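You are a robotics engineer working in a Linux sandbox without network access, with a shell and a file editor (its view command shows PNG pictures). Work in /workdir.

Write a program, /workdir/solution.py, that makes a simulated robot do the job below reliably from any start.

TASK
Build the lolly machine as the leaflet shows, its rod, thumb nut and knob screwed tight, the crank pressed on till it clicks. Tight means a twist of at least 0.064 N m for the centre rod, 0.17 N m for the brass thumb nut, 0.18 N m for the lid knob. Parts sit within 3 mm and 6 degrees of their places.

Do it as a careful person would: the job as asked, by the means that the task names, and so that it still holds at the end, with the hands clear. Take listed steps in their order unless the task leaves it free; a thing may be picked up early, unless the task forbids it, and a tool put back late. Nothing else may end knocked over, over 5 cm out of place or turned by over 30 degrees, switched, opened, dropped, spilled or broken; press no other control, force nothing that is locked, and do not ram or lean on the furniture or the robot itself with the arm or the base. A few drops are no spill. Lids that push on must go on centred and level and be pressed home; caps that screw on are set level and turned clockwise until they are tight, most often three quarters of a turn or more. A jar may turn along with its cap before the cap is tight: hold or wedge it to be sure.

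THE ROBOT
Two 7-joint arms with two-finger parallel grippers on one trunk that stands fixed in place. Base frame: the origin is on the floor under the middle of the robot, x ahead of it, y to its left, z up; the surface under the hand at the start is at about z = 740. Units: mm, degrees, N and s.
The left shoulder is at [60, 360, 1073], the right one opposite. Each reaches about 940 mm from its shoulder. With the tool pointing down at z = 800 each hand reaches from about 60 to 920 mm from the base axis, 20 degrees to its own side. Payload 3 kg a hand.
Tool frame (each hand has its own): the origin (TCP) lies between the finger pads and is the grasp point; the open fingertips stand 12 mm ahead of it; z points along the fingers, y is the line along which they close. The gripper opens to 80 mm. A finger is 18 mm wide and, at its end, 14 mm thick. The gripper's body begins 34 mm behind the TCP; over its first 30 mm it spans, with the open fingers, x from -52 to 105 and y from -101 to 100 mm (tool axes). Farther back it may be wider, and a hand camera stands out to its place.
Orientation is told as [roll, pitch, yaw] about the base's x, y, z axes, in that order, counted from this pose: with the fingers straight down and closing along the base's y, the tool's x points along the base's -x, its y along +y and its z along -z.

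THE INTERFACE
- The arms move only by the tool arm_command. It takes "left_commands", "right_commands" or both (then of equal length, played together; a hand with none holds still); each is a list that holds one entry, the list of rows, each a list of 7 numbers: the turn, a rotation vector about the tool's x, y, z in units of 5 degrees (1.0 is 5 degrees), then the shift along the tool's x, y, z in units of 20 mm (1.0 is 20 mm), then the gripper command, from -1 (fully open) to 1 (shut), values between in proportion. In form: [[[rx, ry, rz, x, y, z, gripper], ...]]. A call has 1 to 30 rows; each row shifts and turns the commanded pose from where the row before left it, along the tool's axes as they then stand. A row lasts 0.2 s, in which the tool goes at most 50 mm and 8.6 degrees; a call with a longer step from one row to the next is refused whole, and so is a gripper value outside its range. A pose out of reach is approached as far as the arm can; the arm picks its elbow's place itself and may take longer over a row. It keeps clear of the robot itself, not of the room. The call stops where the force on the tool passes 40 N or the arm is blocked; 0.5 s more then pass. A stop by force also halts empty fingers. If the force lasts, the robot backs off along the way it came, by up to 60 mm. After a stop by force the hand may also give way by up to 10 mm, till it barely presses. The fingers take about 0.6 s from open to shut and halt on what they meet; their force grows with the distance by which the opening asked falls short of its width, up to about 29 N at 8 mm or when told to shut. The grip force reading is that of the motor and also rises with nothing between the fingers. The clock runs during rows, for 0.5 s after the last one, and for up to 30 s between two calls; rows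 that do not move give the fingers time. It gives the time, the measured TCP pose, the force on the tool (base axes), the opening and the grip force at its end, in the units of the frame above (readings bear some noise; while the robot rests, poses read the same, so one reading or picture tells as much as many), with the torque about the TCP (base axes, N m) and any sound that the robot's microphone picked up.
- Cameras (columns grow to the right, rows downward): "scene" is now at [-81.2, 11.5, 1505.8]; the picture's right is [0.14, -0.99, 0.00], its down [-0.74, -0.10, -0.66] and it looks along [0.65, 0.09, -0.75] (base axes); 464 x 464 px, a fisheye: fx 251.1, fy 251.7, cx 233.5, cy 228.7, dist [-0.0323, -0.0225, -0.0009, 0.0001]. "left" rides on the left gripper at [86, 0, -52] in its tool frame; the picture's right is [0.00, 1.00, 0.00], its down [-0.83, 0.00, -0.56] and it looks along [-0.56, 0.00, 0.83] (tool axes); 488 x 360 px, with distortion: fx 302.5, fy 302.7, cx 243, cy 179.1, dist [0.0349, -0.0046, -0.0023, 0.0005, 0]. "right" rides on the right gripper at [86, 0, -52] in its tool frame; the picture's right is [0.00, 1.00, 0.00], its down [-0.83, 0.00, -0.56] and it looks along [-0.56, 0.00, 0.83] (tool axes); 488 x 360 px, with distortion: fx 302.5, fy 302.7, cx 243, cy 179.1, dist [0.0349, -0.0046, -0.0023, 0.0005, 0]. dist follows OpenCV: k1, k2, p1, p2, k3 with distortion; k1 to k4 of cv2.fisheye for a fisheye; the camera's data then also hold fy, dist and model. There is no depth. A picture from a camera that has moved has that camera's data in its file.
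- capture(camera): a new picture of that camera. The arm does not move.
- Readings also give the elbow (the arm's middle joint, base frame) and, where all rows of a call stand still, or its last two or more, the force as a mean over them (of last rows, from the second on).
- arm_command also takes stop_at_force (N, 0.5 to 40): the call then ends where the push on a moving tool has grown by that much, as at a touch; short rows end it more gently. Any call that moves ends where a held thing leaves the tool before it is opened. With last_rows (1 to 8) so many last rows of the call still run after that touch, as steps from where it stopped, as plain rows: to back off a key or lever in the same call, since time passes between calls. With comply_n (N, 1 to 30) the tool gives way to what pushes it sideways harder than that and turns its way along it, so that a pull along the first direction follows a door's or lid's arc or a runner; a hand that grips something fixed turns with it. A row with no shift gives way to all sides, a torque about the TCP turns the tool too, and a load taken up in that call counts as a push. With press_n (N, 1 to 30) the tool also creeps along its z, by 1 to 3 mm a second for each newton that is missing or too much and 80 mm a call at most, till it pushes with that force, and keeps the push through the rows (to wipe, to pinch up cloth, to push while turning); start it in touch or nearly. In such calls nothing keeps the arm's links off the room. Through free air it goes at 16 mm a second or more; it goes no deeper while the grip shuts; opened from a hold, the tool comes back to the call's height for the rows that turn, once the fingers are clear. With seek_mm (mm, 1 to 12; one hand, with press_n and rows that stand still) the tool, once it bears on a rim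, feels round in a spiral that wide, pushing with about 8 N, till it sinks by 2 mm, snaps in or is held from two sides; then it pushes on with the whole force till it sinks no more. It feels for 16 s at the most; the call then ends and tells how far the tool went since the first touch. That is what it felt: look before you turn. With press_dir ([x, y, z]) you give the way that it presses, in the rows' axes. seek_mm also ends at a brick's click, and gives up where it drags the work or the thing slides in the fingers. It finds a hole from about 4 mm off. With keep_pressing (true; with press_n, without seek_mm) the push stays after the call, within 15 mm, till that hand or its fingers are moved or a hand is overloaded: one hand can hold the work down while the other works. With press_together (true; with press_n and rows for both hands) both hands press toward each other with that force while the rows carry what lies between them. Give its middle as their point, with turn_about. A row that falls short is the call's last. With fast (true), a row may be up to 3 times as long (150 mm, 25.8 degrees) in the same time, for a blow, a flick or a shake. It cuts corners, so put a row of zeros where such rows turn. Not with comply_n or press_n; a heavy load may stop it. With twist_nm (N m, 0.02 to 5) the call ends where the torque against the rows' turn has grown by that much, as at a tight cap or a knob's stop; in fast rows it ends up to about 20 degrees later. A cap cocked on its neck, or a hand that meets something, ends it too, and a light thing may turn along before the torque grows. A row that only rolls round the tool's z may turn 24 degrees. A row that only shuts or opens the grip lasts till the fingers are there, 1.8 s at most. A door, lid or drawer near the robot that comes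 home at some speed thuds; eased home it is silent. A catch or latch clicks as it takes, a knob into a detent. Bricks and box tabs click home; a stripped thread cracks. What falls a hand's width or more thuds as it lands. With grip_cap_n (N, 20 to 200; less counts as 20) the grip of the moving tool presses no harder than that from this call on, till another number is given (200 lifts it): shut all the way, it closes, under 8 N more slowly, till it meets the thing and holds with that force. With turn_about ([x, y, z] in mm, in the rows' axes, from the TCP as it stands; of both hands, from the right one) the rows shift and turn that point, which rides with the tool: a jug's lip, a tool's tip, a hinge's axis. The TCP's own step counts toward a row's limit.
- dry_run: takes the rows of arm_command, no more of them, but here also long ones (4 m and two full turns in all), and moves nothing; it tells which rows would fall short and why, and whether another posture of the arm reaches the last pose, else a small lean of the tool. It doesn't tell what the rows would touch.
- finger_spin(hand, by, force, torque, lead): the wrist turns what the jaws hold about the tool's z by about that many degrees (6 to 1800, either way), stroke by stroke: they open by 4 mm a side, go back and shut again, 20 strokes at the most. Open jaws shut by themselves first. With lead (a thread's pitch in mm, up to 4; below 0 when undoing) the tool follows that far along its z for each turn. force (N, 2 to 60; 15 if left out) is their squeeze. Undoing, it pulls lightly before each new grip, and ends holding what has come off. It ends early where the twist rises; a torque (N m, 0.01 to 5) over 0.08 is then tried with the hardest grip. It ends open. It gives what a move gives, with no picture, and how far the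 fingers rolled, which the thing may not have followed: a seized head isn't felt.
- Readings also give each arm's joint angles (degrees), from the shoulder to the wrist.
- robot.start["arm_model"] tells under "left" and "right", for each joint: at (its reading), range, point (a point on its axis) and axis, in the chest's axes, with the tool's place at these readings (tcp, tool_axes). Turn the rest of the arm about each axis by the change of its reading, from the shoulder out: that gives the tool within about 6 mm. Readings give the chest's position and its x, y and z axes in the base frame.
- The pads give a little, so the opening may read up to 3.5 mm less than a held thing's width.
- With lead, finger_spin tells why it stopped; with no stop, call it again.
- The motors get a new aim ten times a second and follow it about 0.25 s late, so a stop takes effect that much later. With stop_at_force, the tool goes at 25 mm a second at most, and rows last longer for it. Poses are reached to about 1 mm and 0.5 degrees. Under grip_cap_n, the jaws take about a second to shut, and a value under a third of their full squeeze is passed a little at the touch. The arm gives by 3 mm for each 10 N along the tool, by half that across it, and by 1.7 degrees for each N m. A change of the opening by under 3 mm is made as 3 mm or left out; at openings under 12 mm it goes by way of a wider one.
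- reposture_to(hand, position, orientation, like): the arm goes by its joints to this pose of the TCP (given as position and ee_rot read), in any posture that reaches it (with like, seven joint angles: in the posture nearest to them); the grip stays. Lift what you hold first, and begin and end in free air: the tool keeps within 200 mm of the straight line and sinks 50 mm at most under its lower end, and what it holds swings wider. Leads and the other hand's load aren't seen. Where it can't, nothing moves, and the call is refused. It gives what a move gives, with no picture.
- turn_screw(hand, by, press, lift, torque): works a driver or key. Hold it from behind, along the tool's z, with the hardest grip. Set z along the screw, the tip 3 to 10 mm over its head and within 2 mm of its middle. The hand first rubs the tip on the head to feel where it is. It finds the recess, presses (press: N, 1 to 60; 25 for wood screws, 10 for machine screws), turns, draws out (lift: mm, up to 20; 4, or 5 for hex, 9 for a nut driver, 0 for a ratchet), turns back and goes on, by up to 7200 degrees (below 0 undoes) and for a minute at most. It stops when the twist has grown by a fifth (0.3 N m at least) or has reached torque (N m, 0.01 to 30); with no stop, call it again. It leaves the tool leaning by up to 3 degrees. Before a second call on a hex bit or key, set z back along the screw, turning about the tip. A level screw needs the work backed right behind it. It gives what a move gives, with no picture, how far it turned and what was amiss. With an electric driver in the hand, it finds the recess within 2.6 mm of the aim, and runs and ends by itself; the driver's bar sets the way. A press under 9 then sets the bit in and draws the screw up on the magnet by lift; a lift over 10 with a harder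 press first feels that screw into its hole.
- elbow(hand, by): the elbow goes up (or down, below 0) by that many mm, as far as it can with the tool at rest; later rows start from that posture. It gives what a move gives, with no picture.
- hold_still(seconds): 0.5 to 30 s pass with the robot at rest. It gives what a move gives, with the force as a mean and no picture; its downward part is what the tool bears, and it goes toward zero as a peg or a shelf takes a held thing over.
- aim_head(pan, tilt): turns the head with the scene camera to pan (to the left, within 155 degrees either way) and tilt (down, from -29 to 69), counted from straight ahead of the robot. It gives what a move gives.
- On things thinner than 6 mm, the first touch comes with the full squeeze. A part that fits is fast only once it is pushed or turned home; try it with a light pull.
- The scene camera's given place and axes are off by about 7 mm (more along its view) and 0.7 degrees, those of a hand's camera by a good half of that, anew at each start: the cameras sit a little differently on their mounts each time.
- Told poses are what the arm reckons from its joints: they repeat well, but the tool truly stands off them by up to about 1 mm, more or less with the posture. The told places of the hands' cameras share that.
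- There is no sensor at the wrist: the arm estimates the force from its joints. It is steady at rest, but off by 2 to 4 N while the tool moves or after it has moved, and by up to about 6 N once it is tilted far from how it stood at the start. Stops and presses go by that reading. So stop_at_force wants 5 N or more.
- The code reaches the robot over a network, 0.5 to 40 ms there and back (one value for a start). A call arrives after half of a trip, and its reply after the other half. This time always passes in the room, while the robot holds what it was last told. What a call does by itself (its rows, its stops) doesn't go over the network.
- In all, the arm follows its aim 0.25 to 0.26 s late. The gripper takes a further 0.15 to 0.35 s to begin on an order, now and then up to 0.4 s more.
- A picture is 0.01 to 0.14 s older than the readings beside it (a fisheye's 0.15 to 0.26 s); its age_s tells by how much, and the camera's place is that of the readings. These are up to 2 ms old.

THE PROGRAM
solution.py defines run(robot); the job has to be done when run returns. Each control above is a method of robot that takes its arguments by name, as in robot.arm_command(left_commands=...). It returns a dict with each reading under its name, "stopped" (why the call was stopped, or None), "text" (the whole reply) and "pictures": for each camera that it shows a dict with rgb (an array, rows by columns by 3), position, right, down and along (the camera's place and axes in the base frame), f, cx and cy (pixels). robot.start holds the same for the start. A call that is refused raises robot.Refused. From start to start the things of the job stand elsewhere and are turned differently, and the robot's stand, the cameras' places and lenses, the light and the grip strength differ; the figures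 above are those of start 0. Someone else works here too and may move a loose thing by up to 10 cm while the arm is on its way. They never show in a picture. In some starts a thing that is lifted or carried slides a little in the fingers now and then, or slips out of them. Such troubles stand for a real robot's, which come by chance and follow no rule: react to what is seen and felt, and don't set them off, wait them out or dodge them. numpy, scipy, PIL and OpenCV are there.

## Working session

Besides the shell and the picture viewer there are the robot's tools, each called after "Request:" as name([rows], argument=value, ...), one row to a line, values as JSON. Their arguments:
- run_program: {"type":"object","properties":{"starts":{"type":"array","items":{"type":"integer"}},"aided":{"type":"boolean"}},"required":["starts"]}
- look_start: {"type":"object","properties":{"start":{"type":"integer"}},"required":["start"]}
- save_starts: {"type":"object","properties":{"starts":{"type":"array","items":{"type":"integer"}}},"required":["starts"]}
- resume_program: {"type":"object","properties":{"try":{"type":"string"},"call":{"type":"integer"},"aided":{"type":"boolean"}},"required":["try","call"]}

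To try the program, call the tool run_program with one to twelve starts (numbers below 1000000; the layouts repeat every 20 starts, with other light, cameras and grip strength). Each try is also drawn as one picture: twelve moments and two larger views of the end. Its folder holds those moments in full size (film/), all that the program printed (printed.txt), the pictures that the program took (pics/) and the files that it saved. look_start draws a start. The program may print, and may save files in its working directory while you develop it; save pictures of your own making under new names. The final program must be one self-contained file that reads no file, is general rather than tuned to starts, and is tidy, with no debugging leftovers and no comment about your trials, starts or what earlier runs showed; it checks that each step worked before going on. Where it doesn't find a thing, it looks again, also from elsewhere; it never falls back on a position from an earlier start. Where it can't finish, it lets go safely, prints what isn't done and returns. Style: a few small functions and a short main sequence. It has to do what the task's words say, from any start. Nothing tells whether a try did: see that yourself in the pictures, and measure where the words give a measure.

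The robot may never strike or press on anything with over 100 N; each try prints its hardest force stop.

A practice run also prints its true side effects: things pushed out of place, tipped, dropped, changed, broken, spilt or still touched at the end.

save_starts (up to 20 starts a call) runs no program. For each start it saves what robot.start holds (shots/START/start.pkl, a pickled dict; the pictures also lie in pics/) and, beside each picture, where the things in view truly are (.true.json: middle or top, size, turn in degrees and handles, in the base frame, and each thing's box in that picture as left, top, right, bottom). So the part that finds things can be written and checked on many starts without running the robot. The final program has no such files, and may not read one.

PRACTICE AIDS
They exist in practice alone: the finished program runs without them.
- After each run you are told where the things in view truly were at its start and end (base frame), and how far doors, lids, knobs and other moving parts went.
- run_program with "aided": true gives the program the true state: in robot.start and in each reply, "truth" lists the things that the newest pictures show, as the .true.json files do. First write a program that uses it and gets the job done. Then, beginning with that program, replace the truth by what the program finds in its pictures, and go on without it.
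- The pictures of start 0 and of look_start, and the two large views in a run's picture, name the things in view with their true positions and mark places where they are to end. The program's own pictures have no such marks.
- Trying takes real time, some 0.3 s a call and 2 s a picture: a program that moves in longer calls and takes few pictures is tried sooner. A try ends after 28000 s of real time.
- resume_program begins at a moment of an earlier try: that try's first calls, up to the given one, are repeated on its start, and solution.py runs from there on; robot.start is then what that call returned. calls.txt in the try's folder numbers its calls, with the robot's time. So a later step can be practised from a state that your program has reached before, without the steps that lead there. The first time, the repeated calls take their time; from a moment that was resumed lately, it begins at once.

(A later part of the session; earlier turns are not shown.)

```bash
cd /workdir && cat src/d_* src/e_*
```

```text
# ---------------------------------------------------------------- pictures and edge fitting

class View:
    """A hand-camera picture with the camera's pose and the triangles that may hide things in it."""

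    def __init__(self, picture, camera, blockers=()):
        self.rgb = picture['rgb']
        self.image = cv2.GaussianBlur(self.rgb.astype(np.float32), (0, 0), 0.6)
        self.focal = np.array([picture['f'], picture['fy']])
        self.centre = np.array([picture['cx'], picture['cy']])
        self.dist = np.array(picture['dist'], float)
        self.camera, self.blockers = camera, list(blockers)
        self.size = np.array(self.rgb.shape[1::-1])

    def seen_from(self, camera):
        """The same picture in another frame, with nothing in the way."""
        twin = copy.copy(self)
        twin.camera, twin.blockers = camera, []
        return twin

    def lens(self, local):
        """Pixels of points that are given in the camera's frame."""
        x, y = np.moveaxis(np.clip(local[..., :2] / np.maximum(local[..., 2:], 1e-3), -1.5, 1.5), -1, 0)
        k1, k2, p1, p2, k3 = self.dist
        rr = x * x + y * y
        scale = 1 + rr * (k1 + rr * (k2 + rr * k3))
        return np.stack([x * scale + 2 * p1 * x * y + p2 * (rr + 2 * x * x),
                         y * scale + p1 * (rr + 2 * y * y) + 2 * p2 * x * y], -1) * self.focal + self.centre

    def project(self, points):
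        return self.lens(carry(inv(self.camera), points))

    def inside(self, pixels, margin=3):
        return ((pixels > margin) & (pixels < self.size - 1 - margin)).all(-1)

    def sample(self, image, pixels):
        return cv2.remap(image, pixels.astype(np.float32), None, cv2.INTER_LINEAR, borderMode=cv2.BORDER_REPLICATE)

    def colours(self):
        """Each pixel's colour class, judged against the table's own colour."""
        red, green, blue = np.moveaxis(np.log(cv2.GaussianBlur(self.image, (0, 0), 1.0) + 8), -1, 0)
        tones = np.stack([red - green, blue - green, (red + green + blue) / 3])
        tan = (abs(tones[0] - 0.14) < 0.17) & (abs(tones[1] + 0.22) < 0.1)
        red, blue, light = tones - np.median(tones[:, tan | ~tan.any()], 1)[:, None, None]
        return np.select([red > 0.5, blue > 0.45, blue < -0.4, light < -0.75, red - blue > 0.22, blue - red > 0.13],
                         [RED, BLUE, YELLOW, BLACK, WOOD, GREY]).astype(np.uint8)

    def colours_without(self, things, low=True):
        """The colour classes on the table top, with the blockers and the given (shape, pose) things blanked out."""
        top = cv2.morphologyEx((self.colours == BARE).astype(np.uint8), cv2.MORPH_OPEN, np.ones((25, 25)))
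        if top.any():
            cv2.fillConvexPoly(top, cv2.convexHull(cv2.findNonZero(top)), 1)
        colours = np.pad(np.where(top | (not low), self.colours, UNSEEN)[1:-1, 1:-1], 1, constant_values=UNSEEN)
        for shape, pose in [*self.blockers, *things]:
            local = carry(inv(self.camera) @ pose, np.r_[shape.hull, shape.points])
            if (local[:, 2] > 20).any():
                hull = cv2.convexHull(self.lens(local[local[:, 2] > 20]).astype(np.int32))
                cv2.fillConvexPoly(colours, hull, UNSEEN)
                cv2.polylines(colours, [hull], True, UNSEEN, 12 if shape is FINGER else 5)
        return colours

    def edge_points(self, shape, pose, blockers=(), most=1000):
        """The visible edge points of a shape, with their pixels and normals; all poses are in the camera's frame."""
        points, tangents, lifted = shape.outline(pose)
        pixels = self.lens(carry(pose, points))
        seen = np.flatnonzero(self.inside(pixels))
        seen = seen[::len(seen) // most + 1]
        seen = seen[~hidden(carry(pose, lifted[seen]), [(shape, pose), *blockers])]
        run = self.lens(carry(pose, points[seen] + 0.1 * tangents[seen])) - pixels[seen]
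        return points[seen], pixels[seen], unit(run[:, ::-1] * (1, -1))

    def edge_match(self, shape, pose, trials, blur=2.0):
        """How well the edges match at each trial pose, of many that look much like `pose`; all in the base frame."""
        to_camera = inv(self.camera)
        points, _, normals = self.edge_points(shape, to_camera @ pose, [(s, to_camera @ p) for s, p in self.blockers], 200)
        if not len(points):
            return np.zeros((len(trials), 0))
        local = to_camera @ trials
        pixels = self.lens((points @ local[:, :3, :3].transpose(0, 2, 1) + local[:, None, :3, 3]).astype(np.float32))
        step = np.linalg.norm(self.sample(self.image, pixels + blur * normals)
                              - self.sample(self.image, pixels - blur * normals), axis=2)
        return step / (step + 30) * self.inside(pixels, 0)

    def contrast(self, pixels, normals, reach):
        """The strength of the picture's edges at half-pixel steps along each normal."""
        steps = np.arange(-2 * reach - 2, 2 * reach + 3) / 2
        line = pixels[:, None] + steps[:, None] * normals[:, None]
        aside = (normals[:, ::-1] * (1, -1))[:, None]
        profile = sum(self.sample(self.image, line + k * aside) for k in (-1.2, 0, 1.2)) / 3
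        return np.linalg.norm(profile[:, 2:] - profile[:, :-2], axis=2), steps[1:-1]

    def nearest_edges(self, pixels, normals, reach):
        """For each point the offset along its normal to the likeliest edge, and a weight from 0 to 1."""
        if not len(pixels):
            return np.zeros(0), np.zeros(0)
        strength, steps = self.contrast(pixels, normals, reach)
        before, here, after = strength[:, :-2], strength[:, 1:-1], strength[:, 2:]
        weight = np.where((here >= before) & (here > after), here ** 2 / (here ** 2 + 7.0 ** 2), 0)
        best = (weight * here ** 0.3 * np.exp(-(steps[1:-1] / reach) ** 2)).argmax(1)
        before, here, after, weight = (v[np.arange(len(best)), best] for v in (before, here, after, weight))
        fraction = np.clip((before - after) / np.minimum(2 * (before - 2 * here + after), -1e-6), -0.5, 0.5)
        return steps[1:-1][best] + fraction / 2, weight


def adjust(scene, spread, reaches=(5, 3, 2, 2)):
    """Least-squares fit of model edges to pictures.

    scene(parameters) lists (view, shape, pose in the camera's frame); spread is each parameter's prior spread
    about 0. Returns the parameters and, for each entry, how well each of its edge points lies on an edge.
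    """
    spread = np.asarray(spread, float)
    values = np.zeros(len(spread))
    for reach in reaches:
        entries = scene(values)
        poses = np.array([[pose for _, _, pose in scene(values + 0.01 * e)] for e in np.eye(len(values))])
        parts = []
        for k, (view, shape, pose) in enumerate(entries):
            blockers = [(s, inv(view.camera) @ p) for s, p in view.blockers]
            blockers += [(s, p) for v, s, p in entries if v is view and p is not pose]
            points, pixels, normals = view.edge_points(shape, pose, blockers)
            local = carry(pose, points)
            gain = np.stack([((view.lens(local + 0.01 * e) - pixels) * normals).sum(1) for e in np.eye(3)], 1)
            lever = gain[:, :, None] * np.c_[points, np.ones(len(points))][:, None]
            slopes = lever.reshape(-1, 12) @ (poses[:, k] - pose)[:, :3].reshape(-1, 12).T * 1e4
            parts.append((*view.nearest_edges(pixels, normals, reach), slopes))
        offset, weight, slopes = map(np.concatenate, zip(*parts))
        step = np.zeros(len(values))
        for width in np.geomspace(reach / 2, reach / 4, 6):
            weighted = slopes.T * weight / (1 + ((slopes @ step - offset) / width) ** 2) ** 2
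            step = np.linalg.solve(weighted @ slopes + np.diag(spread ** -2), weighted @ offset - values / spread ** 2)
        values = values + step
    return values, [w * (abs(s @ step - o) < 0.8) for o, w, s in parts]


def share(hits):
    """The share of edge points that lie on edges, over several pictures."""
    hits = np.concatenate(hits, -1)
    return hits.sum(-1) / (hits.shape[-1] + 10)


def fit(views, shape, pose, spread, reaches=(5, 3, 2, 2), about=None):
    """Refines a shape's pose; spread holds the freedom of three shifts and three turns in the frame `about`."""
    about = pose if about is None else about
    free = np.flatnonzero(spread)

    def moved(values):
        six = np.zeros(6)
        six[free] = values
        return about @ nudge(six) @ inv(about) @ pose

    values, hits = adjust(lambda v: [(view, shape, inv(view.camera) @ moved(v)) for view in views],
                          np.asarray(spread)[free], reaches)
    return moved(values), share(hits)


def refit(views, shape, pose, spread, about, nudges):
    """Fits a shape where it should be, and also after the likeliest of the nudges in case that it has moved."""
    trials = about @ nudges @ inv(about) @ pose
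    rough = trials[share([view.edge_match(shape, pose, trials) for view in views]).argmax()]
    stayed, moved = (fit(views, shape, start, spread, (8, 5, 3, 2, 2), about) for start in (pose, rough))
    debug('   refit', '', None, None, stayed[1], moved[1], as_six(inv(about) @ moved[0] @ inv(stayed[0]) @ about))
    return moved if moved[1] > stayed[1] + 0.08 else stayed


# ---------------------------------------------------------------- arm geometry

def hand_spheres(opening):
    """The gripper's bulk as (x, y, z, radius) in the tool frame."""
    y = opening / 2
    half = [(0, y + 7, 3, 10), (0, y + 15, -12, 11), (0, y + 19, -28, 12), (0, 16, -58, 23), (0, 48, -58, 23),
            (0, 80, -58, 23), (0, 25, -85, 32), (0, 72, -82, 31), (0, 62, -135, 34)]
    middle = [(-36, 0, -66, 25), (95, 0, -68, 21), (62, 0, -84, 18), (0, 0, -140, 48), (0, 0, -205, 55)]
    return np.array(half + [(a, -b, c, r) for a, b, c, r in half] + middle, float)


def hand_corners(opening):
    """The points of the gripper and wrist that would meet the table first, in the tool frame."""
    quarter = np.array([(9, opening / 2 + 12, 12), (20, 104, -35), (32, 104, -100), (70, 90, -205)])
    return np.array([(-54, y, -47) for y in (-20, 20)] + [(98, y, -50) for y in (-16, 16)]
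                    + [corner * (x, y, 1) for corner in quarter for x in (-1, 1) for y in (-1, 1)])


class Arm:
    """The kinematics of one arm; its methods take many postures or poses at once."""

    def __init__(self, side, start):
        model, chest = start['arm_model'][side], np.array(start['chest position'])
        self.at, self.range = np.array(model['at']), np.array(model['range'])
        self.pivots, self.axes = np.array(model['point']) + chest, unit(np.array(model['axis']))
        self.tool = shift(*(model['tcp'] + chest))
        self.tool[:3, :3] = np.transpose(model['tool_axes'])
        self.outward = np.sign(self.pivots[0, 1])

    def links(self, joints):
        """How each link has moved from the model's posture."""
        steps = np.tile(np.eye(4), (len(joints), 7, 1, 1))
        turns = ((joints - self.at)[..., None] * self.axes).reshape(-1, 3)
        steps[..., :3, :3] = Rotation.from_rotvec(turns, degrees=True).as_matrix().reshape(-1, 7, 3, 3)
        steps[..., :3, 3] = self.pivots - np.einsum('nkij,kj->nki', steps[..., :3, :3], self.pivots)
        return np.stack(list(itertools.accumulate(np.moveaxis(steps, 1, 0), np.matmul)), 1)

    def postures(self, poses, near=None):
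        """Joint angles for tool poses, elbow up or near a posture, and the degrees left to the joints' limits."""
        poses = np.array(poses)
        joints = np.zeros((len(poses), 7)) + ([0, 20, 0, 115, 0, 45, 0] if near is None else near)
        if near is None:
            wrist = poses[:, :3, 3] - 205 * poses[:, :3, 2] - self.pivots[0]
            bearing = np.degrees(np.arctan2(wrist[:, 1], wrist[:, 0]))
            yaw = np.degrees(np.arctan2(-poses[:, 0, 1], poses[:, 1, 1]))
            joints[:, 0], joints[:, 6] = -self.outward * bearing, self.outward * (yaw - bearing)
        for _ in range(14):
            links = self.links(joints)
            tool = links[:, -1] @ self.tool
            miss = np.c_[(poses - tool)[:, :3, 3] / 300,
                         Rotation.from_matrix(poses[:, :3, :3] @ tool[:, :3, :3].transpose(0, 2, 1)).as_rotvec()]
            axes = np.einsum('nkij,kj->nki', links[..., :3, :3], self.axes)
            pivots = np.einsum('nkij,kj->nki', links[..., :3, :3], self.pivots) + links[..., :3, 3]
            slopes = np.concatenate([np.cross(axes, tool[:, None, :3, 3] - pivots) / 300, axes], -1)
            eased = slopes * np.array([1, 1, 0.15, 1, 1, 1, 1])[:, None]
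            step = eased @ np.linalg.solve(slopes.transpose(0, 2, 1) @ eased + 0.002 * np.eye(6), miss[..., None])
            joints += np.degrees(step[..., 0]) / np.maximum(2 * abs(step).max(1), 1)
        if near is None:
            joints = self.range.mean(1) + wrap(joints - self.range.mean(1))
        slack = np.minimum(joints - self.range[:, 0], self.range[:, 1] - joints).min(1)
        return joints, np.where(abs(miss).max(1) < 0.005, np.minimum(slack, joints[:, 3] - 35), -99)

    def spheres(self, joints, opening, load=()):
        """The bulk of forearm, hand and load as (x, y, z, radius) in the base frame."""
        elbow, wrist, inward = self.pivots[3], self.pivots[5], -self.outward * self.axes[5]
        forearm = np.array([(*(wrist + along * (elbow - wrist) + aside * inward), radius) for along, aside, radius in
                            [(0, 0, 62), (0, 70, 58), (0.3, 55, 62), (0.6, 0, 100), (1, 0, 120)]])
        links = self.links(joints)
        groups = [(links[:, -1] @ self.tool, np.array([*hand_spheres(opening), *load])), (links[:, 4], forearm)]
        return np.concatenate([moved_spheres(poses, local) for poses, local in groups], 1)


def moved_spheres(poses, spheres):
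    centres = np.einsum('nij,kj->nki', poses[:, :3, :3], spheres[:, :3]) + poses[:, None, :3, 3]
    return np.concatenate([centres, np.broadcast_to(spheres[:, 3:], (*centres.shape[:2], 1))], -1)
```

```bash
cd /workdir && cat src/f_* src/g_* src/h_*
```

```text
# ---------------------------------------------------------------- moving a hand

class Trouble(Exception):
    """A step did not go as it should."""


class Slip(Trouble):
    """A part has left the fingers."""

    def __init__(self, name, where):
        super().__init__(f'the {name} slipped out of the fingers')
        self.name, self.where = name, where


class Hand(Arm):
    """One arm with its gripper and camera, and its latest readings."""

    def __init__(self, robot, side):
        super().__init__(side, robot.start)
        self.robot, self.side = robot, side
        self.read(robot.start)
        self.opening, self.load, self.held, self.origin = 80, None, None, None
        picture = robot.start['pictures'][side]
        camera = shift(*picture['position'])
        camera[:3, :3] = Rotation.from_matrix(np.transpose([picture[k] for k in ('right', 'down', 'along')])).as_matrix()
        self.mount = inv(self.pose) @ camera

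    def read(self, reply):
        position, angles, self.joints, self.force, self.torque, self.width = (
            np.array(reply[f'{self.side}_{key}'], float)
            for key in ('position', 'ee_rot', 'joint angles', 'contact_force', 'wrist_torque', 'width'))
        self.pose = shift(*position) @ turn(z=angles[2]) @ turn(y=angles[1]) @ turn(x=angles[0]) @ DOWN
        self.text, self.stopped = reply['text'], reply['stopped']

    def call(self, control, **arguments):
        self.read(getattr(self.robot, control)(**arguments))
        if self.load and (self.width < 1 or 'left the tool' in self.text):
            name, self.load = self.load, None
            raise Slip(name, centre(name, self.pose @ self.held))

    def play(self, steps, **options):
        """Plays steps (three shifts and three turns each, in the tool's axes) until the robot stops them."""
        rows = [[*map(float, (*step[3:] / 5, *step[:3] / 20, 1 - self.opening / 40))] for step in steps]
        for first in range(0, len(rows), 30):
            self.call('arm_command', **{f'{self.side}_commands': [rows[first:first + 30]]}, **options)
            if self.stopped:
                break
        return self.stopped

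    def move(self, *poses, speed=240.0, **options):
        """Goes through the poses, easing in and out, at up to `speed` mm a second. Tells why it stopped, if it did."""
        path = [self.pose, *poses]
        legs = np.linalg.norm([as_six(inv(a) @ b).reshape(2, 3) for a, b in itertools.pairwise(path)], axis=2)
        marks = np.r_[0, np.cumsum((legs / (speed / 5, min(speed / 12, 8.3))).max(1) + 1e-4)]
        count = np.arange(1, int(marks[-1] + min(marks[-1], speed / 100) + 1) + 1)
        pace = np.minimum(np.minimum(count, count[::-1]), 1 + speed / 100)
        stations = between(path, marks, np.r_[0, np.cumsum(pace)] * marks[-1] / pace.sum())
        return self.play([as_six(inv(a) @ b) for a, b in itertools.pairwise(stations)], **options)

    def stay(self, rows=2, **options):
        return self.play(np.zeros((rows, 6)), **options)

    def reach(self, *poses, speed=240.0):
        """Goes through free air."""
        if self.move(*poses, speed=speed) or np.linalg.norm(as_six(inv(self.pose) @ poses[-1])) > 8:
            raise Trouble(f'the {self.side} hand was held up: {self.stopped or "out of reach"}')

    def settle(self, pose, speed=100.0):
        """Goes through free air and takes out what is left of the error."""
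        for _ in range(4):
            self.reach(pose, speed=speed)
            if np.linalg.norm(as_six(inv(self.pose) @ pose)) < 0.4:
                break

    def grip(self, opening):
        self.opening = opening
        self.stay(1)

    def load_spheres(self):
        if not self.load:
            return []
        return [(*point, 4) for point in carry(self.held, SHAPES[self.load].spread_points)]

    def bulk(self):
        return self.spheres(self.joints[None], self.width, self.load_spheres())[0]

    def fingers(self):
        return [turn(z=angle) @ shift(y=self.width / 2) for angle in (0, 180)]

    def look(self):
        self.stay(1)
        picture = self.robot.capture(camera=self.side)['pictures'][self.side]
        return View(picture, self.pose @ self.mount, [(FINGER, self.pose @ finger) for finger in self.fingers()])

    def route(self, goal, height):
        """Poses and postures on the way up to a height, across, and down to the goal; None if out of reach."""
        rise, fall = (np.linspace(pose, shift(z=max(height - pose[2, 3], 0)) @ pose, 5) for pose in (self.pose, goal))
        rising, rise_slack = self.postures(rise, self.joints)
        falling, fall_slack = self.postures(fall, self.postures([goal])[0][0])
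        crossing = np.linspace(rising[-1], falling[-1], 26)[1:-1]
        cross = self.links(crossing)[:, -1] @ self.tool
        cross[:, 2, 3] = np.linspace(rise[-1, 2, 3], fall[-1, 2, 3], 26)[1:-1]
        if min(*rise_slack[1:], *fall_slack) < -5:
            return None
        return np.concatenate([rise[1:], cross, fall[::-1]]), np.concatenate([rising[1:], crossing, falling[::-1]])


# ---------------------------------------------------------------- the bench

def prisms(name, pose):
    """The room that a thing takes, as upright prisms: (pose of the top, half sizes, rounding)."""
    if name in BOXES:
        return [(pose @ shift(x, y, top), (a, b), 0) for x, y, a, b, top in BOXES[name]]
    points, middle = carry(pose, SHAPES[name].points), carry(pose, SHAPES[name].middle)[:2]
    return [(shift(*middle, points[:, 2].max()), (0, 0), np.linalg.norm(points[:, :2] - middle, axis=1).max())]


def gap_to(spheres, obstacles):
    """The least gap of each set of spheres to the prisms."""
    gap = np.full(len(spheres), 999.0)
    for pose, half, rounding in obstacles:
        local = carry(inv(pose), spheres[..., :3])
        aside = np.maximum(np.linalg.norm(np.maximum(abs(local[..., :2]) - half, 0), axis=-1) - rounding, 0)
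        gap = np.minimum(gap, (np.hypot(aside, np.maximum(local[..., 2], 0)) - spheres[..., 3]).min(1))
    return gap


def gap_between(spheres, others):
    """The least gap of each set of spheres to one other set."""
    distance = np.linalg.norm(spheres[:, :, None, :3] - others[:, :3], axis=-1)
    return (distance - spheres[:, :, None, 3] - others[:, 3]).min((1, 2))


class Bench:
    """What is known of the things on the table, and the two hands that work among them."""

    def __init__(self, robot):
        self.hands = [Hand(robot, side) for side in ('left', 'right')]
        self.places, self.built, self.area = {}, [], None

    def other(self, hand):
        return self.hands[hand is self.hands[0]]

    def machine(self):
        body = self.places['body']
        return {'body': body, **{name: body @ SEATS[name] for name in self.built}}

    def things(self, ignore=()):
        things = {**self.places, **(self.machine() if 'body' in self.places else {})}
        return {name: pose for name, pose in things.items() if name not in ignore}

    def shapes(self, ignore=()):
        return [(SHAPES[name], pose) for name, pose in self.things(ignore).items()]

    def obstacles(self, ignore=()):
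        bases = [(shift(*hand.pivots[0]), (0, 0), 110) for hand in self.hands]
        return bases + [prism for name, pose in self.things(ignore).items() for prism in prisms(name, pose)]

    def rate(self, hand, poses, opening, ignore=()):
        """How much room, in mm or degrees, the arm has at each tool pose and on its way down to it."""
        poses = np.array(poses)
        joints, slack = hand.postures(poses)
        slack = np.minimum(slack, hand.postures(shift(z=130) @ poses, joints)[1])
        room = np.minimum(slack, gap_to(hand.spheres(joints, opening), self.obstacles(ignore)))
        return np.minimum(room, 12 + abs(joints[:, 5]))

    def travel(self, hand, goal, opening=None):
        """Takes a hand to a pose, across at the lowest height that clears everything; the jaws move on the way down."""
        options, other = [(4, None)], self.other(hand).bulk()
        for height in np.arange(max(min(hand.pose[2, 3], goal[2, 3]), TABLE + 140), TABLE + 520, 30):
            route = hand.route(goal, height)
            if route:
                spheres = hand.spheres(route[1][3:-4], hand.width, hand.load_spheres())
                apart = gap_between(spheres, other)
                apart = apart.min() + max(26 - max(min(apart[[0, -1]]), 10), 0)
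                options.append((min(gap_to(spheres, self.obstacles()).min(), apart, 25), route[0]))
                if options[-1][0] == 25:
                    break
        gap, poses = max(options, key=lambda option: option[0])
        if gap < 25: debug('tight travel', hand.side, None, None, gap)
        if poses is None:
            raise Trouble(f'the {hand.side} hand finds no clear way')
        hand.reach(*poses[:-4])
        hand.opening = hand.opening if opening is None else opening
        hand.reach(goal, speed=140)

    def park(self, hand):
        rest = tool(330, 600 * hand.outward, TABLE + 300, 20 * hand.outward)
        if np.linalg.norm(hand.pose - rest) > 20:
            self.travel(hand, rest)

    def look_at(self, point, distance, yaws=range(0, 360, 30), tilt=0):
        """A picture of a point, from as near to the given distance as a free hand has room for."""
        options = []
        for hand, extra in itertools.product([hand for hand in self.hands if not hand.load], (0, 40, 80, 160)):
            back = shift(*-carry(hand.mount, (0, 0, distance + extra)))
            poses = [tool(*point, yaw, tilt) @ back for yaw in yaws]
            for pose, room in zip(poses, self.rate(hand, poses, 80)):
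                way = np.linalg.norm(as_six(inv(hand.pose) @ pose))
                options.append((min(room, 22) - extra / 20 - way / 200, hand, pose))
        _, hand, pose = max(options, key=lambda option: option[0])
        self.park(self.other(hand))
        self.travel(hand, pose, 80)
        return hand.look()

    def free(self, name, poses):
        """The gap that a thing would have to the others at each pose; below 0 where it would leave the area in use."""
        spheres = moved_spheres(poses, np.pad(SHAPES[name].spread_points, ((0, 0), (0, 1))))
        outside = (spheres[..., :2] @ self.area[:, :2].T + self.area[:, 2]).max((1, 2))
        return np.where(outside > 5, -1, gap_to(spheres, self.obstacles([name])))


# ---------------------------------------------------------------- finding things

def resting(name, lean):
    """The pose of a thing that lies on the floor of its frame, turned by `lean`, with its middle over the origin."""
    shape = SHAPES[name]
    return shift(*-carry(lean, shape.middle)[:2], -carry(lean, shape.hull)[:, 2].min()) @ lean


def upright(name):
    return resting(name, turn(x={'chute': 16, 'crank': 14, 'coin': 25}.get(name, 0)))


@functools.cache
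def leans_of(name):
    """The ways in which a part can come to rest, from upright to the farthest from it."""
    shape, leans = SHAPES[name], {}
    around = shape.hull - shape.scatter(3000).mean(0)
    for up in -ConvexHull(shape.hull).equations[:, :3]:
        heights = -(unit(up + 0.02 * grid(*[(0, -1, 1)] * 3)[:, :3, 3]) @ around.T).min(1)
        roll = np.degrees(np.arcsin(up[0])) if name in KEYED else 0
        pitch = np.degrees(np.arctan2(up[1], up[2]) if name in KEYED else np.arccos(np.clip(up[2], -1, 1)))
        if heights.min() > heights[0] - 0.03 and (up[2] > -0.01 or name not in REVERSIBLE):
            lean = resting(name, turn(y=-roll) @ turn(x=pitch))
            if all(lean[2, :3] @ other[2, :3] < 0.985 for other in leans.values()):
                leans[abs(roll) > 12, abs(pitch - 16), roll] = lean
    return [upright(name)] + [leans[key] for key in sorted(leans)[1:]]


def has_heading(name, pose):
    return name in KEYED or abs(pose[2, 2]) < 0.99


def centre(name, pose):
    return carry(pose, SHAPES[name].middle)


@functools.cache
def colour_probes(name, up):
    """Points on the top of a thing that lies with the given side up, and as many just around it."""
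    shape, up = SHAPES[name], unit(np.array(up))
    count, margin = int(30 + shape.radius / 2), min(0.3 * shape.radius, 40)
    top = shape.scatter(8 * count, up)
    around = top + margin * unit(np.cross(np.random.default_rng(1).normal(size=top.shape), up))
    outward = ((around - top) * (top - shape.middle)).sum(1) > 0
    apart = np.linalg.norm(np.cross(around[:, None] - top, up), axis=2).min(1) * outward
    return np.r_[top[:count], around[np.argsort(-apart)[:count]]]


def colour_maps(bench, views, name):
    others = bench.shapes([name, *{'holder': SLOTS, 'body': bench.built}.get(name, ())])
    return [(view, view.colours_without(others, name != 'leaflet')) for view in views]


def colour_counts(maps, name, poses):
    """For poses with the same side up: how many probes show the thing's colour and how many don't, on it and around it."""
    probes = colour_probes(name, tuple(poses[0, 2, :3].round(1)))
    points = probes @ poses[:, :3, :3].transpose(0, 2, 1) + poses[:, None, :3, 3]
    own, other = np.zeros((2, len(poses), 2))
    for view, colours in maps:
        column, row = np.moveaxis(np.clip(view.project(points) + 0.5, 0, view.size - 1).astype(int), -1, 0)
        seen = colours[row, column].reshape(len(poses), 2, -1)
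        own += (seen == COLOURS[name]).sum(2)
        other += 0.7 * (seen == BARE).sum(2) + 0.3 * ((seen != UNSEEN) & (seen != COLOURS[name])).sum(2)
    return own, other


def colour_match(maps, name, poses):
    own, other = colour_counts(maps, name, poses)
    return own[:, 0] / (own + other + 5)[:, 0] - (own[:, 1] + 3) / (own + other + 3)[:, 1]


def likely_poses(maps, name, leans):
    """Rough poses on the table, all unlike each other, where a thing's colour and size fit best."""
    shape, kernel = SHAPES[name], np.ones((7, 7))
    step = min(shape.radius / 4, 20)
    cells = np.stack(np.meshgrid(np.arange(150, 1100, step), span(700, step), TABLE + centre(name, leans[0])[2]), -1)[:, :, 0]
    votes = np.zeros(cells.shape[:2])
    for view, colours in maps:
        seen = cv2.remap(colours, view.project(cells).astype(np.float32), None, cv2.INTER_NEAREST, borderValue=UNSEEN)
        votes += cv2.dilate(1.0 * (seen == COLOURS[name]), kernel) - cv2.erode(1.0 * (seen == BARE), kernel)
    cells = cells[votes > (-1 if name == 'leaflet' else 0)]
    if not len(cells):
        return []
    spots = np.tile(shift(z=TABLE), (len(cells), 1, 1))
    spots[:, :2, 3] = cells[:, :2]
    yaws = span(40, 20) - 90 if name == 'leaflet' else range(0, 360, 20)
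    groups = [spots @ turn(z=yaw) @ lean for lean in leans for yaw in (yaws if has_heading(name, lean) else [0])]
    match, found = np.concatenate([colour_match(maps, name, group) for group in groups]), []
    poses = np.concatenate(groups)[np.argsort(-match)[:(match > max(0.1, match.max() - 0.25)).sum()]]
    probes = np.c_[shape.middle + shape.radius * np.eye(3), np.ones(3)].T
    while len(poses) and len(found) < 4 * len(groups) ** 0.5:
        found.append(poses[0])
        poses = poses[np.linalg.norm((poses - poses[0]) @ probes, axis=1).max(1) > 0.3 * shape.radius]
    return found


def snap_to_edges(views, name, pose, scale):
    """The best (match, pose) among poses on the table around a rough one."""
    about, reach = shift(*centre(name, pose)), scale * min(SHAPES[name].radius / 4, 20)
    yaws = scale * span(10, 5) if has_heading(name, pose) else [0]
    trials = about @ grid(*[span(reach, reach / 3)] * 2, [0], [0], [0], yaws) @ inv(about) @ pose
    blurs = [max(1.5, reach / 4 * view.focal[0] / np.linalg.norm((view.camera - about)[:3, 3])) for view in views]
    match = share([view.edge_match(SHAPES[name], pose, trials, blur) for view, blur in zip(views, blurs)])
    return match.max(), trials[match.argmax()]


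def locate(bench, views, name, leans):
    """The best (score, pose) of a thing on the table; a score over 1 leaves no doubt."""
    maps = colour_maps(bench, views, name)
    rough = [snap_to_edges(views, name, pose, 1) for pose in likely_poses(maps, name, leans)]
    rough.sort(key=lambda entry: -entry[0] - colour_match(maps, name, entry[1][None])[0])
    found = [(0, None)]
    for _, pose in rough[:4 + len(leans)]:
        for scale in 1, 1 / 3:
            pose = snap_to_edges(views, name, pose, scale)[1]
        spread = (3, 3, 0.1, 0, 0, 4 * has_heading(name, pose))
        pose, edges = fit(views, SHAPES[name], pose, spread, (4, 3, 2, 2), shift(*centre(name, pose)))
        found.append((edges + colour_match(maps, name, pose[None])[0], pose))
    return max(found, key=lambda entry: entry[0])


def gone(bench, view):
    """The things that the picture should show and doesn't."""
    names = []
    for name, pose in bench.places.items():
        if name != 'leaflet' and not in_holder(bench, name) and view.inside(view.project(centre(name, pose))):
            own, other = (count[0, 0] for count in colour_counts(colour_maps(bench, [view], name), name, pose[None]))
            if other > 14 + 2 * own:
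                names.append(name)
    return names
```

```bash
cd /workdir && cat src/i_* src/j_*
```

```text
def survey(bench, hand):
    """Pictures of the hand's half of the table."""
    bench.park(bench.other(hand))
    views = []
    for x, y in (400, 400), (400, 130), (620, 130), (720, 265), (620, 400):
        bench.travel(hand, tool(x, y * hand.outward, TABLE + 340, tilt=15 * (x < 700)), 80)
        views.append(hand.look())
    return views


def shift_mount(hand, views, change):
    hand.mount = hand.mount @ change
    for view in views:
        view.camera = view.camera @ change


def centre_camera(hand, views):
    """Finds roughly where a camera truly sits, from where it sees the finger pads."""
    trials, told = grid(span(10, 0.8), span(10, 0.8), span(18, 2)), inv(hand.mount)
    match = share([view.seen_from(np.eye(4)).edge_match(pad_edges(hand.width), told, trials @ told) for view in views])
    shift_mount(hand, views, inv(trials[match.argmax()]))


def calibrate(bench, views):
    """Fits both cameras' mounts and the places of the bold parts to all the survey pictures at once."""
    names = [name for name in bench.places if COLOURS[name] not in (GREY, WOOD) and name not in SLOTS or name == 'plate']
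    parts = [(h, n, view) for h, hand in enumerate(bench.hands) for view in views[hand] for n, name in enumerate(names)
             if view.inside(view.project(bench.places[name][:3, 3]), 10)]
    pads = [(h, view.seen_from(hand.mount), pad_edges(hand.width)) for h, hand in enumerate(bench.hands) for view in views[hand]]

    def place(values, n):
        x, y, yaw = values[18 + 3 * n:21 + 3 * n]
        return bench.places[names[n]] @ shift(x, y) @ turn(z=yaw)

    def scene(values):
        undo, places = [inv(nudge(six)) for six in values[:12].reshape(2, 6)], [place(values, n) for n in range(len(names))]
        return [(view, SHAPES[names[n]], undo[h] @ inv(view.camera) @ shift(*values[12 + 3 * h:15 + 3 * h]) @ places[n])
                for h, n, view in parts] + [(view, wire, undo[h] @ inv(view.camera)) for h, view, wire in pads]

    values, _ = adjust(scene, [2, 2, 2, 0.4, 0.4, 0.4] * 2 + [0.3] * 6 + [3, 3, 1] * len(names), (6, 4, 3, 2, 2))
    debug('calibrated', '', None, None, values[:18])
    bench.places.update({name: place(values, n) for n, name in enumerate(names)})
    for hand, six in zip(bench.hands, values[:12].reshape(2, 6)):
        shift_mount(hand, views[hand], nudge(six))


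def note(bench, name, pose):
    """Records where a thing is; what stands in the holder goes with it."""
    if name == 'holder':
        for part, slot in SLOTS.items():
            if 'holder' not in bench.places or in_holder(bench, part):
                bench.places[part] = pose @ slot
    bench.places[name] = pose


def in_holder(bench, name):
    return name in SLOTS and name in bench.places and np.allclose(bench.places[name], bench.places['holder'] @ SLOTS[name], atol=5)


def search(bench, name, near, leans):
    """Looks for a thing from above, first near a point and then all over, and makes sure of it from close by."""
    spots = [(x, y, TABLE) for x in (380, 560, 740) for y in (-420, -140, 140, 420)]
    for spot in [(*near[:2], TABLE), *sorted(spots, key=lambda spot: np.hypot(*(spot - near)[:2]))]:
        views = [bench.look_at(spot, 380, tilt=20)]
        score, pose = locate(bench, views, name, leans)
        debug('search', name, views[0], [(name, pose)] * (pose is not None), score)
        if score > 0.55:
            distance = min(130 + 2 * SHAPES[name].radius, 340)
            views += [bench.look_at(centre(name, pose), distance, span(60, 30) + side, 5) for side in (-75, 75)]
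            score, pose = locate(bench, views, name, leans)
            for view in views[1:]: debug('closer', name, view, [(name, pose)] * (pose is not None), score)
            if score > 0.85:
                return note(bench, name, pose)
    raise Trouble(f'the {name} is nowhere to be seen')


def find_things(bench):
    views = {hand: survey(bench, hand) for hand in bench.hands[::-1]}
    for hand in views:
        centre_camera(hand, views[hand])
    doubts = {}
    for names in (('leaflet', 'body', 'rotor', 'guard', 'seat', 'plate', 'knob'),
                  ('holder', 'bowl', 'lid', 'globe', 'dish', 'chute', 'crank', 'nut')):
        for name in names:
            score, pose = locate(bench, sum(views.values(), []), name, [upright(name)])
            debug('found', name, None, [(name, pose)], score)
            if score > 0.55:
                note(bench, name, pose)
            if score < 1:
                doubts[name] = centre(name, pose) if score else np.array([560, 0, TABLE])
        calibrate(bench, views)
    for name, near in doubts.items():
        search(bench, name, near, [upright(name)])
    corners = np.concatenate([carry(pose, shape.hull)[:, :2] for shape, pose in bench.shapes()])
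    bench.area = ConvexHull(corners).equations


# ---------------------------------------------------------------- planning

Plan = collections.namedtuple('Plan', 'take put hand grip place goal')


def turns_of(name):
    """The turns about its own upright that leave a part looking the same."""
    return np.array([turn(z=yaw) for yaw in range(0, 360, 360 if name in KEYED else 15)])


def brace_poses():
    """Tool poses in the body's frame with the shut fingertips just behind it, opposite the crank shaft."""
    poses = []
    for roll, (yaw, tilt) in itertools.product(span(50, 12.5), [(-90, -12), (-90, -25), (-90, -38), (90, 50)]):
        pose = turn(y=roll) @ tool(yaw=yaw, tilt=tilt)
        poses.append(shift(0, 42, 76) @ pose @ shift(-8.7 * np.sign(tilt), 0, -12))
    return np.array(poses)


def plan_brace(bench, hand, pressing):
    """The room and the pose for the other hand to back the body while `hand` is at the pose `pressing`."""
    other, poses = bench.other(hand), bench.places['body'] @ brace_poses()
    apart = gap_between(other.spheres(other.postures(poses)[0], 0), hand.spheres(hand.postures([pressing])[0], 40)[0])
    room = np.minimum(bench.rate(other, poses, 0, bench.machine()), apart)
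    return room.max(), poses[room.argmax()]


def opening_for(grip):
    return min(grip.width + 12, 80)


def rate_taking(bench, hand, name, grip, places):
    return bench.rate(hand, places @ grip.pose, opening_for(grip), [name, 'holder' if in_holder(bench, name) else name])


def plan_carry(bench, name, grips, goals, braced=False):
    """The roomiest way to take a part and hold it at one of the goals."""
    options, place = [], bench.places[name]
    places = place[None] if has_heading(name, place) else place @ turns_of(name)
    near = 'body' in bench.places and np.linalg.norm((goals[0] - bench.places['body'])[:2, 3]) < 100
    for hand, grip in itertools.product(bench.hands, grips):
        take = rate_taking(bench, hand, name, grip, places)
        put = bench.rate(hand, goals @ grip.pose, opening_for(grip), [name, *(bench.machine() if near else ())])
        if braced:
            put = np.minimum(put, plan_brace(bench, hand, goals[0] @ grip.pose)[0])
        options.append(Plan(take.max(), put.max(), hand, grip, places[take.argmax()], goals[put.argmax()]))
    return max(options, key=lambda plan: min(max(plan.take, -8) + 12, plan.put) + 0.01 * (plan.put + plan.take))


def plan_fitting(bench, name):
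    turns = grid([0], [0], [0], [0], [0], (0, -8, 8, -16, 16)) if name == 'dish' else turns_of(name)
    goals = bench.places['body'] @ SEATS[name] @ turns
    plan = plan_carry(bench, name, GRIPS[name][:1], goals, name == 'crank')
    if len(GRIPS[name]) > 1 and (plan.take < 12 or plan.put < 25):
        plan = plan_carry(bench, name, GRIPS[name], goals, name == 'crank')
    return plan


def pinches(name, poses):
    """Grips whose pads meet opposite faces of a part, with the hand clear of the table at each of the part's poses."""
    points, up, grips = SHAPES[name].scatter(2500), poses[0][2, :3], []
    axes = np.eye(3) if name in KEYED else [unit(np.cross(up + (0, 1e-4, 0), UP))]
    for axis, sign, tilt in itertools.product([axis for axis in axes if abs(axis @ up) < 0.5], (1, -1), range(-40, 66, 5)):
        frame = np.eye(4)
        frame[:3, :3] = Rotation.align_vectors([sign * axis, up], np.eye(3)[1:], [1e4, 1])[0].as_matrix()
        frame = frame @ tool(tilt=tilt)
        local = carry(inv(frame), points)
        spots = local[:400] + np.random.default_rng(0).uniform(-7, 7, (400, 3))
        spots[:, 1], corners = local[:, 1].mean(), hand_corners(min(np.ptp(local[:, 1]) + 12, 80))
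        heights = [carry(pose @ frame, spots[:, None] + corners)[..., 2].min(1) for pose in poses]
        spots = spots[np.min(heights, 0) > TABLE + 2]
        x, y, z = abs(local[:, 0] - spots[:, :1]), local[:, 1], local[:, 2] - spots[:, 2:]
        swept, pad = (x < 11) & (z < 14), (x < 7) & (abs(z - 2) < 7)
        high, low = np.where(swept, y, -99).max(1), np.where(swept, y, 99).min(1)
        touch = np.minimum((pad & (y > high[:, None] - 0.6)).sum(1), (pad & (y < low[:, None] + 0.6)).sum(1))
        touch = touch * (high - low < 72) * (z.min(1) > -33)
        if touch.max(initial=0) > 4:
            k = touch.argmax()
            grips.append((touch[k], Grip(frame @ shift(spots[k, 0], (high + low)[k] / 2, spots[k, 2]), (high - low)[k])))
    return [grip for touch, grip in grips if touch > 0.6 * max(touch for touch, _ in grips)]


def free_places(bench, name, lean):
    """Poses for a part on roomy spots of the table, from which it can be taken up to be fitted."""
    spots = grid(np.arange(400, 700, 25), span(425, 25), [TABLE + 1.5])
    away = [np.linalg.norm((spots - bench.places[thing])[:, :2, 3], axis=1) for thing in ('body', name)]
    merit = np.minimum(bench.free(name, spots @ lean), 50) + np.minimum(away[0], 220) / 4 - away[1] / 20
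    yaws = grid([0], [0], [0], [0], [0], range(0, 360, 30))
    spots = (spots[np.argsort(-merit)[:12:2], None] @ yaws).reshape(-1, 4, 4)
    room = np.max([rate_taking(bench, hand, name, grip, spots @ upright(name))
                   for hand, grip in itertools.product(bench.hands, GRIPS[name])], 0)
    return spots[room > min(room.max() - 5, 15)] @ lean


def plan_setting(bench, name):
    """A way to put a part on a free spot with one hand: upright, or else lying so that it can be righted next."""
    place, leans = bench.places[name], leans_of(name)
    present = np.argmax([lean[2, :3] @ place[2, :3] for lean in leans])
    for lean, short in itertools.product(leans[:max(present, 1) if name in KEYED else 1], (0, 12, 22)):
        lean = resting(name, lean @ turn(*short * unit(np.cross(place[2, :3], lean[2, :3]))))
        grips = pinches(name, [place, shift(z=TABLE + 1.5) @ lean])
        plan = grips and plan_carry(bench, name, grips, free_places(bench, name, lean))
        if plan and min(plan.take, plan.put) > 0:
            return plan
    return None


def rehearse(bench, site, enough):
    """How cramped the steps would be with the machine at a site; it stops counting at `enough`."""
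    trial, lack = copy.copy(bench), 0
    trial.places, trial.built = {**bench.places, 'body': site}, []
    if site is not bench.places['body']:
        lack = 25 + max(15 - min(plan_carry(bench, 'body', GRIPS['body'], site[None])[:2]), 0) ** 2
    for name in SEATS:
        plan = plan_fitting(trial, name)
        lack += max(20 - plan.put, 0) ** 2 + np.clip(6 - plan.take, 0, 8) ** 2
        if lack > enough:
            break
        trial.built.append(name)
        del trial.places[name]
    return lack


def choose_site(bench):
    """Where to build: where the body stands, if the arms can work there, or else on a free spot close by."""
    body = bench.places['body']
    sites = grid(np.arange(440, 700, 15), span(240, 15), [TABLE], [0], [0], np.arange(-210, 31, 15))
    gaps = bench.free('body', sites)
    sites, gaps = sites[gaps > 8], gaps[gaps > 8]
    fronts = [sites @ SEATS[name] @ GRIPS[name][0].pose for name in ('dish', 'crank')]
    rooms = [gap_to(moved_spheres(poses, hand_spheres(54)), bench.obstacles(['body', 'dish'])) for poses in fronts]
    yaws = np.array([yaw_of(site) for site in sites])
    way = np.linalg.norm((sites - body)[:, :2, 3], axis=1) / 40
    cost = way - np.minimum(gaps, 20) / 2 - np.minimum(np.min(rooms, 0), 22) + abs(abs(wrap(yaws + 90)) - 45) / 10
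    best = rehearse(bench, body, np.inf), body
    for _ in range(40):
        if best[0] < 35 or not np.isfinite(cost).any():
            break
        k = cost.argmin()
        best = min(best, (rehearse(bench, sites[k], best[0]), sites[k]), key=lambda entry: entry[0])
        cost[(np.linalg.norm((sites - sites[k])[:, :2, 3], axis=1) < 40) & (yaws == yaws[k])] = np.inf
    debug('site', '', None, None, body[:2, 3], yaw_of(body), best[1][:2, 3], yaw_of(best[1]), best[0])
    return best[1]


# ---------------------------------------------------------------- handling parts
```

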